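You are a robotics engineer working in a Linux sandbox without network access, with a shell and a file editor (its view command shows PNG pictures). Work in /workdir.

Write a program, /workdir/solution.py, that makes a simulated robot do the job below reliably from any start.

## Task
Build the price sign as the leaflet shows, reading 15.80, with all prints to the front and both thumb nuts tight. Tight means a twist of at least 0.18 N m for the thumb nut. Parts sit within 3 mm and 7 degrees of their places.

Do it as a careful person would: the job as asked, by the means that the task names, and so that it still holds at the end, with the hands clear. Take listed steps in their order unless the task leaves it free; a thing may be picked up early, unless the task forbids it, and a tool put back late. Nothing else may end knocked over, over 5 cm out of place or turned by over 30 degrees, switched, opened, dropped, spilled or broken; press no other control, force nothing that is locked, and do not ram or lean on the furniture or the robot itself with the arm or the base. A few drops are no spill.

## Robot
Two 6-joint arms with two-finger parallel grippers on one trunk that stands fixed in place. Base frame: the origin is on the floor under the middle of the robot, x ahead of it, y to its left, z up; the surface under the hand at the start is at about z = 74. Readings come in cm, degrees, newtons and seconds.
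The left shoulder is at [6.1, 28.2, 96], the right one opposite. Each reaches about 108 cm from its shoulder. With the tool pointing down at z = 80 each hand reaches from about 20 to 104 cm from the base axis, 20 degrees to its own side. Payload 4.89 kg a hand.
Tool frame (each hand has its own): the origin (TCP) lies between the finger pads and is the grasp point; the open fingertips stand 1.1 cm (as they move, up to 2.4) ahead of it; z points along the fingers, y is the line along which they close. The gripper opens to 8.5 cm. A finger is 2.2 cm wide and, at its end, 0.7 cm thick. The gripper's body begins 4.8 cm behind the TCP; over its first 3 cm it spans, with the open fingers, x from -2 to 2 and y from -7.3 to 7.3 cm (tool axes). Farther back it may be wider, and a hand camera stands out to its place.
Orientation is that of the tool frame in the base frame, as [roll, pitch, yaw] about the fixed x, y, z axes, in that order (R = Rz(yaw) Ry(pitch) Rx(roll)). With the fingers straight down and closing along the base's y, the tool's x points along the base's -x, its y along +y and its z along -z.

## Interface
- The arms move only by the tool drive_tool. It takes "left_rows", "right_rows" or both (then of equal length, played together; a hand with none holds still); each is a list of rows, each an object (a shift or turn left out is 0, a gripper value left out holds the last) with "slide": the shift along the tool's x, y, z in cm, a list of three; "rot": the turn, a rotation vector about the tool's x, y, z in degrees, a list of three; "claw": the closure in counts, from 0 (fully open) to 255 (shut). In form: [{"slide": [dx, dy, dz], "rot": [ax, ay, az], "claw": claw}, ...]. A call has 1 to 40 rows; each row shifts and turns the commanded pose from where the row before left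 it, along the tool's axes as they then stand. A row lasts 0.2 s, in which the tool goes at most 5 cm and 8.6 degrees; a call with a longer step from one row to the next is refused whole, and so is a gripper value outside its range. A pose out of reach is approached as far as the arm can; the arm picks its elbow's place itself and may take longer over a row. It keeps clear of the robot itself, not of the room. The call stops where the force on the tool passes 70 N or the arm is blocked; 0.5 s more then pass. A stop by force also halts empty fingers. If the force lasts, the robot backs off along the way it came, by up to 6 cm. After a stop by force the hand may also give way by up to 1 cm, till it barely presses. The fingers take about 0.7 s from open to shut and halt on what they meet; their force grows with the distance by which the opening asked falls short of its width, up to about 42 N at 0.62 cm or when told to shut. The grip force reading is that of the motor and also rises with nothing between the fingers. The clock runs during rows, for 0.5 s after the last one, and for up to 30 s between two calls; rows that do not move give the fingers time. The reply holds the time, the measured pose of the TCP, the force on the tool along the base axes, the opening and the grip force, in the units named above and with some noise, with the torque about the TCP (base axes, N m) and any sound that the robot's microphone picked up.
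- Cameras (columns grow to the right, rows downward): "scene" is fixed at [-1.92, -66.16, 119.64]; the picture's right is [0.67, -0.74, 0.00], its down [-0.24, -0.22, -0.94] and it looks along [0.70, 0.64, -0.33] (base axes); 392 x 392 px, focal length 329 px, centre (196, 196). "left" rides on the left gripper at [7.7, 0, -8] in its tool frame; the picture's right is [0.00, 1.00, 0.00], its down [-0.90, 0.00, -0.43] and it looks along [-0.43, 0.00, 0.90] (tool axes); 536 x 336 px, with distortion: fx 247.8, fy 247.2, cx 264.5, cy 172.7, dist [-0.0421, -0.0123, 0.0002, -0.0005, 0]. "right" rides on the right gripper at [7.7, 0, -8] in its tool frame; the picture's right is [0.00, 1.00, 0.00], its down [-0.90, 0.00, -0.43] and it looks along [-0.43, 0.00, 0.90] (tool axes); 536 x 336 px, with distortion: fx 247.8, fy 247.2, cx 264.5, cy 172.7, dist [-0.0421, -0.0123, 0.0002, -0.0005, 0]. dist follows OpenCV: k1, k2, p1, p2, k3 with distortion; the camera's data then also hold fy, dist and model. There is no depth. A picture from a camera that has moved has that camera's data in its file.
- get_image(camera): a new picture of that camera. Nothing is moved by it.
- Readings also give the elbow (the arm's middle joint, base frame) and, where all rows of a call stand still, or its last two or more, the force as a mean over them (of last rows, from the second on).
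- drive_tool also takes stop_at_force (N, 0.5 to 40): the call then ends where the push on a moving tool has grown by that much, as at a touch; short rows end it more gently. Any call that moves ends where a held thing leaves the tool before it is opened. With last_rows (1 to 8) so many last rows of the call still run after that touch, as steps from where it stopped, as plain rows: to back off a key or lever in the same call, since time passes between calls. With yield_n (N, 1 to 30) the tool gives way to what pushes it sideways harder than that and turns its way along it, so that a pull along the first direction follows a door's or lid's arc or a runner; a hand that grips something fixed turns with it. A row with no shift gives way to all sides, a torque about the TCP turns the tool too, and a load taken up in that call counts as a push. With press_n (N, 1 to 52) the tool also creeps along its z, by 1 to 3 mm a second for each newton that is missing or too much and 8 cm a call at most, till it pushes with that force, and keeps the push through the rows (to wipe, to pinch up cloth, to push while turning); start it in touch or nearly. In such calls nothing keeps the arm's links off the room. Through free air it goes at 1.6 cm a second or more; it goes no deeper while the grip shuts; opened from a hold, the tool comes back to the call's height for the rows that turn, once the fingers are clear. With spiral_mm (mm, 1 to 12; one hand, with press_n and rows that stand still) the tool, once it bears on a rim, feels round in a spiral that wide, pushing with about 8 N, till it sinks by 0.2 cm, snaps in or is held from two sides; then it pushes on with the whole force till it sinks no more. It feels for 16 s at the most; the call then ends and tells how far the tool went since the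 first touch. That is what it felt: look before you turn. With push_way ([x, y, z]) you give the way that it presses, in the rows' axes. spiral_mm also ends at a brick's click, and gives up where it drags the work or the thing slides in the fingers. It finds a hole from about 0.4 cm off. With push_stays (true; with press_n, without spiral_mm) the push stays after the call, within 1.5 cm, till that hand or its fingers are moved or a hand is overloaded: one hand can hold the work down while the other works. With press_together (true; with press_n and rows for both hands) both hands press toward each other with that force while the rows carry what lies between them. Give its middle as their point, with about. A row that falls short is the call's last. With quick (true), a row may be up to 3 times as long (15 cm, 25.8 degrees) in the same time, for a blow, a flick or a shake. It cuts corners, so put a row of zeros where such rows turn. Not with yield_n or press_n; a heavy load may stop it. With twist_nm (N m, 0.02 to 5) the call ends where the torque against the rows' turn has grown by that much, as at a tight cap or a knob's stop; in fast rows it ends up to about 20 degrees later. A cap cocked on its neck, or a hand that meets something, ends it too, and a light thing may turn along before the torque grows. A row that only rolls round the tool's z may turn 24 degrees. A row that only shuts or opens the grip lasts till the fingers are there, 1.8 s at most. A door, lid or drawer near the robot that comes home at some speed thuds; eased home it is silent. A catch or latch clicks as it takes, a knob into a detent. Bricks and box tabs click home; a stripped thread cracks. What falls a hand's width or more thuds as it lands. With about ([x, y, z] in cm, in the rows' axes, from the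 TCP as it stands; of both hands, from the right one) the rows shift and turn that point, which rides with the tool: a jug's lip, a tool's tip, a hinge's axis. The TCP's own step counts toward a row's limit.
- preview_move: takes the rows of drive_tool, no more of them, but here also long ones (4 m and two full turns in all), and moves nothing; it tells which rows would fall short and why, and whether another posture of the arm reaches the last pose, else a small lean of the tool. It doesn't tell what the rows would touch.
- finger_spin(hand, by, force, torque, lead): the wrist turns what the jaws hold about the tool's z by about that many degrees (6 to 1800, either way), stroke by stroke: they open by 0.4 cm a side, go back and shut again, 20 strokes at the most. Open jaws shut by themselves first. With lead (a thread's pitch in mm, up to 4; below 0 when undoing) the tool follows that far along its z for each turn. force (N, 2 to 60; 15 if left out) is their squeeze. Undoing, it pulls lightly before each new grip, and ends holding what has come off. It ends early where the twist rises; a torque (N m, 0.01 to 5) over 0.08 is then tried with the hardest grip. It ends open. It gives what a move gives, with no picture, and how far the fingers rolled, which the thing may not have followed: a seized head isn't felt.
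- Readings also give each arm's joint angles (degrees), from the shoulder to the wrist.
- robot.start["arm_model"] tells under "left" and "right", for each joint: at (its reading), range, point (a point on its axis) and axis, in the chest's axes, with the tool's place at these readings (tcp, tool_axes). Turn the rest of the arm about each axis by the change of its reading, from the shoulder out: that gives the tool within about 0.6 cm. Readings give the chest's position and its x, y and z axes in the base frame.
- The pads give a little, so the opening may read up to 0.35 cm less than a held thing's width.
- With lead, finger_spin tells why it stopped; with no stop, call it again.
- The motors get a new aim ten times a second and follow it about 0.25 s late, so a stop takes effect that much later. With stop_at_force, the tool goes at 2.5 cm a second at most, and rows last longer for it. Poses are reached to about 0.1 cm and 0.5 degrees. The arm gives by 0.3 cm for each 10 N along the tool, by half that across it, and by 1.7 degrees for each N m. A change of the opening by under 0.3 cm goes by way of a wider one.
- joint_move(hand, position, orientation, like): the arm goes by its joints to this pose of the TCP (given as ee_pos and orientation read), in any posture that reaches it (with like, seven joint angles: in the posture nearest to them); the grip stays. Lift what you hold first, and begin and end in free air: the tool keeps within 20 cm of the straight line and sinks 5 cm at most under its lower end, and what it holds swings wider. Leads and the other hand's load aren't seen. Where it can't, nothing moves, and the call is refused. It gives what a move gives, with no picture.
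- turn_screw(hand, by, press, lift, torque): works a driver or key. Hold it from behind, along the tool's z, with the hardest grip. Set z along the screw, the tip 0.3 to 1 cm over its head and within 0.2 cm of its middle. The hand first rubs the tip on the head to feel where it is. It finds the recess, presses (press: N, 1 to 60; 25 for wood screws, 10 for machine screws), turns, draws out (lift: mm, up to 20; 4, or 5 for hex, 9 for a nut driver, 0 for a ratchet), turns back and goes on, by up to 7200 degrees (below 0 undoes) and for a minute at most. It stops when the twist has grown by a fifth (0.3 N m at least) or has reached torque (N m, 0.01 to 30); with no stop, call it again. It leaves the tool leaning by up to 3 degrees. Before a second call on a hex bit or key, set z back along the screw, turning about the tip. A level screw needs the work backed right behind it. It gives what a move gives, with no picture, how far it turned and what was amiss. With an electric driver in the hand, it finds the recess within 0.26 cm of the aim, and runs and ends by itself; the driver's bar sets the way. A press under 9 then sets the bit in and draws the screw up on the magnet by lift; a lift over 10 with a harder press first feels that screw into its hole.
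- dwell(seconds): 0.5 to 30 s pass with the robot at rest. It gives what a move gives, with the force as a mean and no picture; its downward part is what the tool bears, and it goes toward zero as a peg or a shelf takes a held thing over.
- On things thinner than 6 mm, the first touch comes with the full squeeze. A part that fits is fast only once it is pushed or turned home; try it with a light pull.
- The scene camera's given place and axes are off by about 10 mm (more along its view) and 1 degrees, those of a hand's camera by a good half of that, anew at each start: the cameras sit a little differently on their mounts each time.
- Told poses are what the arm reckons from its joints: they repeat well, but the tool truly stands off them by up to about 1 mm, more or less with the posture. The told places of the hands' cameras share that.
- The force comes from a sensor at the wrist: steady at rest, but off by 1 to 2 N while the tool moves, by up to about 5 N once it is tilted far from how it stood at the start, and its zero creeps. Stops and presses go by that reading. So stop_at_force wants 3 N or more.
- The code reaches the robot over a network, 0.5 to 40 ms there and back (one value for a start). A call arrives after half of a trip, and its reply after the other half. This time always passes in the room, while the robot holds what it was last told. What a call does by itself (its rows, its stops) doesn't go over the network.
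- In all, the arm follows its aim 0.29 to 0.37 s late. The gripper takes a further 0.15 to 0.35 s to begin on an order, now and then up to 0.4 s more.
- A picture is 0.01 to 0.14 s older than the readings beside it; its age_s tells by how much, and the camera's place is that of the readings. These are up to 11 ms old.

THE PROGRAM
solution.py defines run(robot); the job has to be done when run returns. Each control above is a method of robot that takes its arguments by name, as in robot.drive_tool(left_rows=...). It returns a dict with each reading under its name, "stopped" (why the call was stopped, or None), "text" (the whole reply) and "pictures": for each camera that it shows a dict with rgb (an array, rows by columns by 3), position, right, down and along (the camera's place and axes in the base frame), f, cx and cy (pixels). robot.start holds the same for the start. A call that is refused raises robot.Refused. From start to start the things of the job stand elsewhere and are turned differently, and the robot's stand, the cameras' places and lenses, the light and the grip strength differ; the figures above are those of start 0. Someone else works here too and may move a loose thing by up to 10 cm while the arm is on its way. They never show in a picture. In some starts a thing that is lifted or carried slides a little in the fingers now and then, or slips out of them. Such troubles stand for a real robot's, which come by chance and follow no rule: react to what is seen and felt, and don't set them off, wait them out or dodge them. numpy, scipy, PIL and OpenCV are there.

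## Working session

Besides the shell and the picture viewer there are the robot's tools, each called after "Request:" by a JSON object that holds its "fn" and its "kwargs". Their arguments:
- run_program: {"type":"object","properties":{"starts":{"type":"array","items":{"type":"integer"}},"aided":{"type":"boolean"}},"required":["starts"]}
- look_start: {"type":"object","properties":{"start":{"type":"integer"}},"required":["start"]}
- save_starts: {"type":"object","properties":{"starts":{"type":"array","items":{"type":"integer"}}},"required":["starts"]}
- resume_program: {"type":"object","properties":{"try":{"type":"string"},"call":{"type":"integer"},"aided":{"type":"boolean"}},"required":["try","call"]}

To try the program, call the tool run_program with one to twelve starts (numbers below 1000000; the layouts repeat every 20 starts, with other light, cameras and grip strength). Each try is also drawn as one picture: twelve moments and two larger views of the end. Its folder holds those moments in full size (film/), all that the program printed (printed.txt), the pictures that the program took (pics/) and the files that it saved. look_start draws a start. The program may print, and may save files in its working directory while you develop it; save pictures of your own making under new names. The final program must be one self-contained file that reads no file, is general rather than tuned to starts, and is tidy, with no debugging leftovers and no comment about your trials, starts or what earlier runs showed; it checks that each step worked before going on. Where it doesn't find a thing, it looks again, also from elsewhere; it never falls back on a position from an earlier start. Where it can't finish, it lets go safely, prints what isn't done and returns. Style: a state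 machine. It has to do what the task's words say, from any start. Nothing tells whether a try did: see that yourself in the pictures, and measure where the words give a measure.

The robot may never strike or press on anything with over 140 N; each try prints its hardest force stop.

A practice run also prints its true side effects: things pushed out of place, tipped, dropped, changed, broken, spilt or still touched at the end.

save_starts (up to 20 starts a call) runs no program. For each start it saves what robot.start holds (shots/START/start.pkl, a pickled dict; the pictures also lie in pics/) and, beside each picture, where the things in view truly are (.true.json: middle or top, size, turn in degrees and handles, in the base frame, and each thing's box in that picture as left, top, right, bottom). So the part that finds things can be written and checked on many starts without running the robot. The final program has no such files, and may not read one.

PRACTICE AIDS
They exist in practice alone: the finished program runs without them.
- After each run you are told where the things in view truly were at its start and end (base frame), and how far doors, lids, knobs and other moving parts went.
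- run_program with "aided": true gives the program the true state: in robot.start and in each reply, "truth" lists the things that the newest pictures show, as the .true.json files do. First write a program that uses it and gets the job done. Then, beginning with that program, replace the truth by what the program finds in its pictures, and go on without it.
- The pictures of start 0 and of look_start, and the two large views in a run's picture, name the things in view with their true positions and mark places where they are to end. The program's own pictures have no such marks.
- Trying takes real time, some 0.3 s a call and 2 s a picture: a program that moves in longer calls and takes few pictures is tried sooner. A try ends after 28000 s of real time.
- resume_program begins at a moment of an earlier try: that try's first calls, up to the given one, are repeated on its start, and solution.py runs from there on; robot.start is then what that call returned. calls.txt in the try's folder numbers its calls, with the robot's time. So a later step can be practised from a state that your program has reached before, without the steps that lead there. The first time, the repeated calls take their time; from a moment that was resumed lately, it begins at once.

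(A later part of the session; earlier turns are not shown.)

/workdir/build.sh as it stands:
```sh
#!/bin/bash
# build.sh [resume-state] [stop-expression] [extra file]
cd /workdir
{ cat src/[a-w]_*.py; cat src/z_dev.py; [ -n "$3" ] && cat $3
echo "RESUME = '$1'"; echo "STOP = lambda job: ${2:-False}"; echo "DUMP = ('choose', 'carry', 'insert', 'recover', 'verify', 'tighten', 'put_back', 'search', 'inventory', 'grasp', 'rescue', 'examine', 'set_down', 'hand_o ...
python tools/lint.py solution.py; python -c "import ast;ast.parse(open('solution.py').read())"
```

```bash
cd /workdir && cat src/z_dev.py | head -160; cat tools/summ.py; ls runs | tail -30; du -sh runs; df -h /workdir | tail -1
```

```text
# ======================= development harness (never part of the final program)
import pickle, time, traceback, os


class Tap:
    def __init__(self, robot, calls=0):
        self._r, self.calls, self.log, self.start = robot, calls, [], robot.start
        self.Refused, self.truth, self.clock, self.label = robot.Refused, {}, 0.0, ''
        self.note(robot.start)

    def note(self, reply):
        for t in reply.get('truth') or []:
            if isinstance(t, dict):
                self.truth.setdefault(t['name'], [])
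        seen = {}
        tr = reply.get('truth')
        if isinstance(tr, dict):
            tr = tr.get('things', [])
        for t in tr or []:
            seen.setdefault(t['name'], []).append(t)
        self.seen = seen or getattr(self, 'seen', {})
        self.clock = reply.get('clock', self.clock)

    def __getattr__(self, name):
        def call(**k):
            self.calls += 1
            t = time.time()
            r = getattr(self._r, name)(**k)
            self.note(r)
            extra = [x for x in r['text'].split('\n') if not x.startswith(('left', 'right', 'chest', 'clock', 'stopped', 'taken', 'fingers', 'strokes'))]
            if name == 'preview_move':
                if 'short' in r['text']: note('PREVIEW', r['text'][:160])
            elif extra and name != 'get_image': note('HEARD', self.calls, extra); print('HEARD', self.calls, self.label, extra)
            self.log.append((self.calls, name, self.label, k, {a: b for a, b in r.items() if a != 'pictures'}, time.time() - t))
            return r
        return call


def dump(job, tap, name):
    class P(pickle.Pickler):
        def persistent_id(self, o):
            if o is tap: return 'robot'
            if isinstance(o, type) and globals().get(o.__name__) is o and o.__module__ == Tap.__module__: return o.__name__
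            if isinstance(o, np.ndarray) and o.ndim == 3 and o.shape[0] == 336: return 'image'
    with open(name, 'wb') as f: P(f).dump(job)


def undump(name, tap):
    class U(pickle.Unpickler):
        def persistent_load(self, p):
            return tap if p == 'robot' else np.zeros((336, 536, 3), np.float32) if p == 'image' else globals()[p]
    with open(name, 'rb') as f: return U(f).load()


NOTES = None


def note(*words):
    print('   ', *[np.round(w, 2) if isinstance(w, (float, np.ndarray)) else (w[0], round(w[1], 2)) if isinstance(w, tuple) and len(w) == 2 else w for w in words], flush=True, file=NOTES)


def brief(T):
    return np.round(np.r_[T[:3, 3], Rotation.from_matrix(T[:3, :3]).as_euler('xyz', degrees=True)], 2)


TRUE_NAMES = {'number one tile': '1', 'number five tile': '5', 'decimal point tile': '.', 'number eight tile': '8',
              'number zero tile': '0', 'unit tile': 'unit', 'number six tile': '6', 'number three tile': '3',
              'grooved post': 'post', 'middle bar': 'bar', 'name board': 'board', 'top rail': 'rail',
              'thumb nut': 'nut', 'offer star': 'star', 'sign base': 'base', 'near tile holder': 'tile rack', 'far tile holder': 'tile rack',
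              'post holder': 'post rack', 'star holder': 'star rack', 'name board holder': 'board rack'}
TRUE_HEIGHT = {'post': 18.4, 'bar': 1.4, 'board': 7.2, 'rail': 2.6, 'nut': 1.6, 'star': 8.8, 'base': 4.4, 'tile': 7.0, 'post rack': 3.0}


def true_pose(t):
    return planar(t['centre'][0], t['centre'][1], t['foot_top_z'][0], t['yaw'])


def where(job, thing):
    return job.arm.pose @ job.arm.load.pose if thing not in job.scene.things and job.arm.load is not None else thing.pose


def truth_of(job, thing):
    T = where(job, thing)
    c = apply(T, (0, 0, TRUE_HEIGHT.get(thing.kind, 2.0) / 2))
    found = [t for n, ts in job.robot.seen.items() if TRUE_NAMES.get(n) == thing.name for t in ts]
    if not found: return None
    t = min(found, key=lambda t: np.linalg.norm(np.array(t['centre']) - c))
    twins = [o for o in job.scene.things if o.name == thing.name and o is not thing]
    if any(np.linalg.norm(o.pose[:2, 3] - t['centre'][:2]) < 1.5 for o in twins): return None
    return t, (np.array(t['centre']) - c) @ T[:3, :3], 0 if thing.kind == 'nut' else wrap(t['yaw'] - yaw_of(T), 180 if thing.kind in ('bar', 'rail') or 'rack' in thing.kind else 360)


def error(job, thing):
    r = truth_of(job, thing)
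    return 'err ?' if r is None else f'err {r[1][0]:.2f} {r[1][1]:.2f} {r[1][2]:.2f} yaw {r[2]:.1f} tilt {r[0]["tilt"]}'


def look(job, where):
    if job.robot.seen and LOOK:
        job.arm.look(); check(job, where)


LOOK = True


def check(job, where):
    """compare all with the truth"""
    held = job.part if job.arm.load is not None else None
    for thing in job.scene.things + ([held] if held else []):
        r = truth_of(job, thing)
        if r is None or thing.astray: continue
        t, d, dy = r
        odd = np.linalg.norm(d) > (0.24 if thing is held else 0.35 if thing.placed else 0.7) or abs(dy) > 4 or t['tilt'] > (1 if thing is held else 4)
        key = np.round(d * 3).tolist() if thing is held else t['centre']
        if odd and getattr(thing, 'told', None) != key:
            thing.told = key
            line = f'EVENT {job.robot.calls} {job.robot.label} {where}: {thing.name} {"held" if thing is held else ""} {error(job, thing)} {t["foot_top_z"]} open {job.arm.opening}'
            note(line); print(line)


def traced(job, oriented):
    t = truth_of(job, job.part)
    line = f'TRACED {job.robot.calls} {job.part.name} at {np.round(job.part.middle, 1)} tilt {tilt_of(job.part.pose):.0f} {oriented}'
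    if t: line += f' err {np.round(np.array(t[0]["centre"]) - job.part.middle, 2)} tilt {t[0]["tilt"]}'
    note(line); print(line)


def run(robot):
    np.set_printoptions(precision=2, suppress=True, linewidth=200)
    global NOTES
    NOTES = open('notes.txt', 'w')
    t0 = time.time()
    if RESUME:
        tap = Tap(robot, int(RESUME.split('_')[-1][:-4]))
        job = undump('/workdir/runs/' + RESUME, tap)
    else:
        tap = Tap(robot)
        job = Job(tap)
    try:
        while job.state != 'end':
            tap.label = f'{job.state} {getattr(job.part, "name", "")}'
            dump(job, tap, f'state_{job.state}_{tap.calls}.pkl') if job.state in DUMP else None
            print(f'[{tap.calls}] {tap.clock:.0f}s {tap.label}', flush=True, file=NOTES)
            if STOP and STOP(job): break
            job.advance()
    except Exception:
        traceback.print_exc(file=NOTES); NOTES.flush(); print('CRASH', tap.label, traceback.format_exc().strip().split('\n')[-1])
    job.report()
    pickle.dump(tap.log, open('log.pkl', 'wb'))
    dump(job, tap, f'state_last_{tap.calls}.pkl')
    print('step', job.step, 'calls', tap.calls, 'pictures', sum(l[1] == 'get_image' for l in tap.log), 'real', round(time.time() - t0), 'own', round(time.time() - t0 - sum(l[-1] for l in tap.log)), 'clock', tap.clock)
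import sys,re,glob,numpy as np,collections
D=collections.defaultdict(list)
for f in [g for a in sys.argv[1:] for g in sorted(glob.glob(f'/workdir/runs/{a}*/notes.txt'))]:
    lab=''
    for l in open(f):
        if l.startswith('['):
            w=l.split(); lab=w[3] if len(w)>3 else ''; lab='tile' if lab in('1','5','.','8','0','unit') else lab; continue
        w=l.split()
        if not w: continue
        num=lambda s:[float(x) for x in re.findall(r'-?\d+\.?\d*',s)]
        try:
            if w[0]=='found' and w[1] in('left','right'): D['found',lab].append([float(w[2])]+num(l.split('err')[1])[:4])
            if w[0]=='above' and 'err' in l: D['above',lab].append(num(l.split(')')[1].split('err')[0])+num(l.split('err')[1])[:4])
            if w[0]=='base' and 'err' in l: D['base',lab].append([float(w[1])]+num(l.split('err')[1])[:4])
            if w[0]=='verify': D['verify',lab].append(num(l.split('err')[0])[:7])
            if w[0]=='lifted': D['lifted',lab].append(num(l))
            if w[0]=='stopped' : D['stopped',lab].append(num(l.split('[')[-1]))
        except Exception as e: print(f,l,e)
np.set_printoptions(precision=2,suppress=True,linewidth=200)
for k in sorted(D):
    n=max(len(x) for x in D[k]); A=np.array([x for x in D[k] if len(x)==n])
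    print(k,len(A),'min',A.min(0),'med',np.median(A,0),'max',A.max(0))
023_start57
023_start60
023_start61
023_start62
023_start63
023_start64
023_start65
023_start66
023_start67
024_start100
024_start101
024_start102
024_start103
024_start104
024_start105
024_start108
024_start111
025_start120
025_start121
025_start122
025_start123
025_start124
025_start125
026_start0
027_start130
027_start131
027_start132
027_start133
027_start134
027_start135
2.4G	runs
/dev/vda        252G  3.9G   78G   5% /
```

```bash
cd /workdir && cat src/e_arm.py
```

```text
# ---------------------------------------------------------------- arms

ROOM = 1.5
SAG = 2.0
SWING_ORDERS = ((0.5, 0.5, 0.5, 0.5, 0.5, 0.5), (0.6, 0, 0, 0, 0, 0), (0, 1, 1, 1, 1, 1))
FELL_SHORT = 'it fell short'


class Trouble(Exception):
    """A step did not go as planned."""


def say(*words):
    print(*words, flush=True)


class Chain:
    """The joints of one arm."""

    def __init__(self, model, chest):
        self.used = [k for k, axis in enumerate(model['axis']) if any(axis)]
        self.rest, self.range = (np.array(model[key], float)[self.used] for key in ('at', 'range'))
        self.points = apply(chest, np.array(model['point'])[self.used])
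        self.axes = np.array(model['axis'], float)[self.used] @ chest[:3, :3].T
        self.axes /= np.linalg.norm(self.axes, axis=1, keepdims=True)
        self.tool = chest @ frame(model['tcp'], Rotation.from_matrix(np.array(model['tool_axes']).T).as_matrix())
        self.range[:, 0] += 3
        self.range[:, 1] -= 3
        self.range[2, 0] += 9

    def forward(self, joints):
        turns = Rotation.from_rotvec(self.axes * np.radians(joints - self.rest)[:, None]).as_matrix()
        R, t = np.eye(3), np.zeros(3)
        points, axes = np.empty((6, 3)), np.empty((6, 3))
        for k in range(6):
            points[k], axes[k] = R @ self.points[k] + t, R @ self.axes[k]
            R = R @ turns[k]
            t = points[k] - R @ self.points[k]
        return frame(t, R) @ self.tool, points, axes

    def solve(self, goal, joints):
        """The joints next to the given ones that reach the goal, and their places; None if there are none."""
        for _ in range(25):
            T, points, axes = self.forward(joints)
            error = np.r_[goal[:3, 3] - T[:3, 3], 20 * cv2.Rodrigues(goal[:3, :3] @ T[:3, :3].T)[0].ravel()]
            if np.abs(error).max() < 0.05:
                inside = (joints > self.range[:, 0]).all() and (joints < self.range[:, 1]).all()
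                return (joints, points) if inside else None
            J = np.r_[np.cross(axes, T[:3, 3] - points).T, 20 * axes.T]
            step = np.degrees(np.linalg.solve(J.T @ J + 0.5 * np.eye(6), J.T @ error))
            joints = joints + step * min(1.0, 25 / np.abs(step).max())
        return None


def hand_balls(opening):
    """The hand, its camera and its wrist as balls (x, y, z, radius) in the tool frame."""
    tip, y = finger_tip(opening), opening / 2
    half = [(x, y + 0.35, tip - z, 0.38) for x in (-0.75, 0.75) for z in (0.38, 1.2, 2.1, 3.0)]
    half += [(0, y + 0.6, tip - z, 0.85) for z in (1.6, 2.8)]
    half += [(x, y + 1.1, tip - 4.4, 1.1) for x in (-1, 1)]
    half += [(0, min(y + 2.8, 5.8), tip - 5.8, 1.6), (0, 5.2, -7.8, 2.0), (0, 2.8, -6.9, 2.0)]
    balls = half + [(x, -y, z, r) for x, y, z, r in half]
    balls += [(0, 0, -z, 4.1) for z in (11.7, 14.5, 17.5, 20.5)]
    return np.array(balls + [(0, 0, -6.9, 2.0), (8.1, 0, -9.0, 2.4), (5, 0, -11, 1.6)])


def bounds(solids):
    """The lowest and the highest corner of a box round the solids."""
    signs = np.array([(x, y, z) for x in (-1, 1) for y in (-1, 1) for z in (-1, 1)])
    corners = np.vstack([apply(s.pose, signs * s.half) for s in solids])
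    return corners.min(0), corners.max(0)


def body_balls(body, sag=0.0):
    """A body as small balls, lengthened downward by sag."""
    low, high = bounds(body.solids)
    low[2] -= sag
    grid = np.meshgrid(*(np.linspace(a + 0.15, b - 0.15, max(2, int((b - a) / 1.2) + 1)) for a, b in zip(low, high)))
    points = apply(body.pose, np.stack(grid, -1).reshape(-1, 3))
    return np.c_[points, np.full(len(points), 0.15)]


class Obstacles:
    """Boxes to keep clear of, and the table."""

    def __init__(self, bodies, floor):
        boxes = [(b.pose @ b.solids[0].pose, *bounds([s.moved(inv(b.solids[0].pose)) for s in b.solids]))
                 for b in bodies]
        frames = np.array([inv(T @ frame((low + high) / 2)) for T, low, high in boxes]).reshape(-1, 4, 4)
        self.turns, self.shifts = frames[:, :3, :3].transpose(0, 2, 1), frames[:, None, :3, 3]
        self.halves = np.array([(high - low) / 2 for _, low, high in boxes]).reshape(-1, 1, 3)
        self.floor = floor

    def distances(self, points):
        outside = np.abs(points.reshape(-1, 3) @ self.turns + self.shifts) - self.halves
        distance = np.linalg.norm(np.maximum(outside, 0), axis=2) + np.minimum(outside.max(2), 0)
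        return distance.min(0, initial=99.0).reshape(points.shape[:-1])

    def clearance(self, balls):
        return (self.distances(balls[:, :3]) - balls[:, 3]).min()

    def clearances(self, poses, balls):
        """The least distance of the balls from the boxes and the floor, for each of the poses."""
        points = balls[:, :3] @ poses[:, :3, :3].transpose(0, 2, 1) + poses[:, None, :3, 3]
        return (np.minimum(self.distances(points), points[..., 2] - self.floor) - balls[:, 3]).min(1)

    def height(self, balls, cruise):
        return (balls[:, 2] - balls[:, 3]).min() - max(self.floor, TABLE_HEIGHT + cruise)


def pieces(bodies):
    """Each solid of the bodies as a body of its own."""
    return [Body([s], body.pose) for body in bodies for s in body.solids]


def between(A, B, count):
    """count poses from A to B, without A."""
    spin = Rotation.from_matrix(A[:3, :3].T @ B[:3, :3]).as_rotvec()
    return [frame(A[:3, 3] + (B[:3, 3] - A[:3, 3]) * k / count,
                  A[:3, :3] @ Rotation.from_rotvec(spin * k / count).as_matrix()) for k in range(1, count + 1)]


def line(A, B, stride=3.5, swing=8.0):
    distance, angle = gap(A, B)
    return between(A, B, max(1, int(np.ceil(max(distance / stride, angle / swing) - 1e-6))))


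def rows_through(start, poses):
    steps = [frame_step(inv(A) @ B) for A, B in zip([start] + poses, poses)]
    return [{'slide': step[:3].tolist(), 'rot': np.degrees(step[3:]).tolist()} for step in steps]


def heading(T):
    """The turn of a hand about the vertical; 0 has its camera toward the robot."""
    return float(np.degrees(np.arctan2(-T[0, 1], T[1, 1])))


def sweep(A, B, about):
    """Poses from A to B on a straight line, turning by the given angle about the vertical."""
    lean = frame(rot=(turn('z', -about) @ B)[:3, :3], pos=B[:3, 3])
    distance, angle = gap(A, lean)
    count = max(1, int(np.ceil(max(distance / 3.5, (angle + abs(about)) / 8.0))))
    return [frame(T[:3, 3], turn('z', about * (k + 1) / count)[:3, :3] @ T[:3, :3])
            for k, T in enumerate(between(A, lean, count))]


class Arm:
    """One arm with its hand and camera."""

    def __init__(self, robot, side):
        self.robot, self.side = robot, side
        start = robot.start
        self.chain = Chain(start['arm_model'][side], frame(start['chest position'], np.array(start['chest axes']).T))
        self.read(start)
        self.aim = self.pose
        self.load, self.held_width = None, 0.0
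        picture = robot.get_image(camera=side)['pictures'][side]
        axes = Rotation.from_matrix(np.column_stack([picture[k] for k in ('right', 'down', 'along')])).as_matrix()
        self.camera = Camera(picture, inv(self.pose) @ frame(picture['position'], axes))

    def read(self, reply):
        def value(name):
            return np.array(reply[f'{self.side}_{name}'], float)

        self.pose = frame(value('ee_pos'), Rotation.from_euler('xyz', value('orientation'), degrees=True).as_matrix())
        self.opening, self.squeeze = float(value('opening')), float(value('gripper_force'))
        self.force, self.torque = value('ft_force'), value('torque')
        self.joints = value('joint angles')[self.chain.used]
        self.stopped, self.text = reply['stopped'], reply['text']

    def look(self):
        rgb = self.robot.get_image(camera=self.side)['pictures'][self.side]['rgb']
        masks = finger_solids(self.opening)
        if self.load is not None:
            masks += [Solid('unknown', self.load.pose @ s.pose, s.half + 0.1, s.is_round) for s in self.load.solids]
        return View(self.camera, rgb, self.pose, masks)

    def drive(self, rows, **options):
        self.read(self.robot.drive_tool(**{f'{self.side}_rows': rows}, **options))
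        if self.stopped:
            self.aim = self.pose
        if self.lost_load:
            raise Trouble('the part slipped out of the fingers')

    @property
    def lost_load(self):
        return self.load is not None and self.opening < self.held_width / 2

    def follow(self, path, **options):
        """Go through the poses, one a row. False if something stopped the arm."""
        for first in range(0, len(path), 40):
            poses = path[first:first + 40]
            rows, self.aim = rows_through(self.aim, poses), poses[-1]
            self.drive(rows, **options)
            if self.stopped:
                return False
            distance, angle = gap(self.aim, self.pose)
            if distance > 1.0 or angle > 3.0:
                self.aim, self.stopped = self.pose, FELL_SHORT
                return False
        return True

    def slide(self, goal, stride=3.5, **options):
        return self.follow(line(self.aim, goal, stride), **options)

    def feel(self, goal, force=6.0, stride=0.1):
        """Creep to the goal. False if the hand met something on the way."""
        return self.slide(goal, stride, stop_at_force=force)

    def rise(self, height, stride=1.5):
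        """Go straight up, also from a touch."""
        self.insist(self.slide(shift(z=height) @ self.aim, stride, stop_at_force=30))

    def settle(self, goal, point=(0, 0, 0), within=0.03):
        """Work against the joints' friction till the point (tool frame) is at its goal, seen from above."""
        for attempt in range(8):
            miss = apply(goal, point) - apply(self.pose, point)
            spin = Rotation.from_matrix(goal[:3, :3] @ self.pose[:3, :3].T).as_rotvec()
            square = np.degrees(np.abs(spin)).max() < 0.25 + 0.03 * attempt
            if square and np.hypot(*miss[:2]) < within * (1 + 0.1 * attempt) and abs(miss[2]) < 0.12:
                break
            gain = 1.0 if np.linalg.norm(miss) > 0.15 else 0.7
            centre = frame(apply(self.aim, point))
            nudge = step_frame(np.r_[gain * miss, (0.0 if square else gain) * spin])
            self.insist(self.slide(centre @ nudge @ inv(centre) @ self.aim, 1.0))

    def open(self, width, wait=0):
        self.drive([{'claw': int(np.clip(round((8.53 - width) / 0.0334), 0, 255))}] + [{}] * wait)

    def shut(self):
        self.drive([{'claw': 255}])

    def balls(self, T, joint_places, opening=None, load=None):
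        balls = hand_balls(self.opening if opening is None else opening)
        if load is not None:
            balls = np.vstack([balls, load])
        elbow, wrist, cross = joint_places[2:5]
        links = [(*(wrist + (elbow - wrist) * k / 5), 5.0 if k < 5 else 7.5) for k in range(6)]
        links += [(*p, 4.8) for p in (cross, (cross + wrist) / 2, apply(T, (0, 0, -24.2)))]
        return np.vstack([np.c_[apply(T, balls[:, :3]), balls[:, 3]], links])

    def reach(self, goal):
        """The joints and their places at the goal; None if it is out of reach."""
        joints = self.joints.copy()
        bearing = np.degrees(np.arctan2(*(goal[:2, 3] - self.chain.points[0, :2])[::-1]))
        pan = bearing * self.chain.axes[0, 2]
        roll = wrap(pan - heading(goal) * self.chain.axes[0, 2])
        joints[[0, 1, 2, 3, 4, 5]] = pan, 15, 90, 105, 90, np.clip(roll, -150, 150)
        for extra in (0, -360, 360):
            found = self.chain.solve(goal, joints + [0, 0, 0, 0, 0, extra])
            if found is not None or abs(roll) < 130:
                break
        return found

    def room(self, path, obstacles, joints, enough=-99.0, opening=None, cruise=0.0):
        """The least clearance along the path, and the joints at its end; (-99, None) if it can't be followed."""
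        load = None if self.load is None else body_balls(self.load, SAG)
        least = 99.0
        for T in path:
            found = self.chain.solve(T, joints)
            if found is None and gap(T, self.aim)[0] < 4:
                found = self.joints, self.chain.forward(self.joints)[1]
            if found is None:
                return -99.0, None
            joints = found[0]
            balls = self.balls(T, found[1], opening, load)
            least = min(least, obstacles.clearance(balls), obstacles.height(balls, cruise) + 1.0)
            if least < enough:
                break
        return least, joints

    def can_follow(self, path):
        """Whether the robot finds the path in reach and clear of its own body."""
        poses = [path[k] for k in np.unique(np.linspace(0, len(path) - 1, 40).round().astype(int))]
        return 'short' not in self.robot.preview_move(**{f'{self.side}_rows': rows_through(self.aim, poses)})['text']

    def route(self, goal, obstacles, then=()):
        """A free path to the goal, from which the arm can go on through the poses in then; None if there is none."""
        paths = chain(islice(self.arches(goal, obstacles), 3), islice(self.swings(goal, obstacles), 3))
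        return next((path for path in paths if self.can_follow(path + list(then))), None)

    def arches(self, goal, obstacles):
        """The free paths to the goal that go up, across (round things, if need be) and down."""
        there = self.reach(goal)
        if there is None or max(lean_of(self.aim), lean_of(goal)) > 78:
            return
        start = self.aim
        about = wrap(heading(goal) - heading(start))
        wanted = ((there[0][0] - self.joints[0]) - (there[0][5] - self.joints[5])) * self.chain.axes[0, 2]
        about += 360 * round((wanted - about) / 360)
        first = min(ROOM, self.room([start], obstacles, self.joints)[0] - 0.15)
        last = min(ROOM, self.room([goal], obstacles, there[0])[0] - 0.15)
        if last < 0:
            return
        span = goal[:2, 3] - start[:2, 3]
        aside = np.array([-span[1], span[0]]) / max(np.linalg.norm(span), 1e-6)
        lowest = min(start[2, 3], goal[2, 3])
        cruise = 0 if np.linalg.norm(span) < 2 else 9 if self.load is None else 2.5
        options = [(rise, cap, bow) for rise in (0, 3, 6, 9, 12, 16, 20, 25, 31) for cap in (99, 9, 3)
                   for bow in (0, -7, 7, -14, 14) if cap == 99 or cap < rise]
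        for rise, cap, bow in sorted(options, key=lambda o: o[0] + 1.5 * abs(o[2]) + 6 * (o[1] < 99)):
            high, over = (shift(z=np.clip(lowest + rise - T[2, 3], 0, cap)) @ T for T in (start, goal))
            across = sweep(high, over, about)
            if bow or cap < 99:
                half = (len(across) + 1) // 2
                middle = shift(*(aside * bow), max(0, lowest + rise - across[half - 1][2, 3])) @ across[half - 1]
                part = about * half / len(across)
                across = sweep(high, middle, part) + sweep(middle, over, about - part)
            legs = [(line(start, high), first, 0), (across, ROOM, cruise), (line(over, goal), last, 0)]
            joints, path, previous = self.joints, [], start
            for leg, enough, height in legs:
                fine = [T for A, B in zip([previous] + leg, leg) for T in line(A, B, 1.8, 8.5)]
                least, joints = self.room(fine, obstacles, joints, enough, cruise=height)
                if joints is None or least < enough:
                    break
                if max(gap(previous, leg[-1])) > 1e-3:
                    path += leg + [leg[-1]]
                previous = leg[-1]
            else:
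                yield path or [goal]

    def posture(self, goal):
        """The joints for a pose in which the tool may point any way; None if there are none."""
        pan = np.degrees(np.arctan2(*(goal[:2, 3] - self.chain.points[0, :2])[::-1])) * self.chain.axes[0, 2]
        tries = (self.chain.solve(goal, np.array([pan, 15, 95, bend, 90, roll]))
                 for bend in (110, 30, 190) for roll in (0, -90, 90, -160, 160))
        return next((found[0] for found in tries if found is not None and abs(found[0][4] - 90) < 55), None)

    def swings(self, goal, obstacles):
        """For a hand that leans far: the free paths by evenly turning joints to the goal, or to above it and down."""
        here = self.chain.solve(self.aim, self.joints)
        if here is None or max(lean_of(self.aim), lean_of(goal)) < 35:
            return
        enough = min(ROOM, self.room([self.aim], obstacles, self.joints)[0] - 0.15)
        for rise, shares in product((0, 10, 22), SWING_ORDERS):
            there = self.posture(shift(z=rise) @ goal)
            if there is not None:
                via = here[0] + (there - here[0]) * shares
                turns = [joints for A, B in ((here[0], via), (via, there))
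                         for joints in np.linspace(A, B, int(np.abs(B - A).sum() / 8) + 2)[1:]]
                poses = [self.chain.forward(joints)[0] for joints in turns] + [goal]
                path = [T for A, B in zip([self.aim] + poses, poses) for T in line(A, B)]
                if self.room(path, obstacles, self.joints, enough)[0] >= enough:
                    yield path

    def back_off(self, distance):
        self.insist(self.slide(self.aim @ shift(z=-distance), 1.0, stop_at_force=30))

    def travel(self, goal, obstacles):
        path = self.route(goal, obstacles)
        if path is None:
            raise Trouble(f'the {self.side} arm has no free way to {np.round(goal[:3, 3], 1)}')
        self.insist(self.follow(path) or gap(self.pose, goal)[0] < 2.5)

    def insist(self, arrived):
        if not arrived:
            raise Trouble(f'the {self.side} arm was stopped: {self.stopped}')

    def facing(self, target, yaw, distance, lean=0.0, above=8.0):
        """The tool pose from which the camera sees the target at that distance, a little above the picture's middle."""
        R = turn('z', yaw) @ turn('y', lean) @ DOWN
        ray = np.array([0, -np.sin(np.radians(above)), np.cos(np.radians(above))])
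        return frame(np.asarray(target) - apply(R @ self.camera.mount, ray * distance), R[:3, :3])
```

```bash
cd /workdir && ./build.sh >/dev/null; tail -3 solution.py
```

```text
RESUME = ''
STOP = lambda job: False
DUMP = ('choose', 'carry', 'insert', 'recover', 'verify', 'tighten', 'put_back', 'search', 'inventory', 'grasp', 'rescue', 'examine', 'set_down', 'hand_over', 'drag', 'offer', 'part_hands')
```

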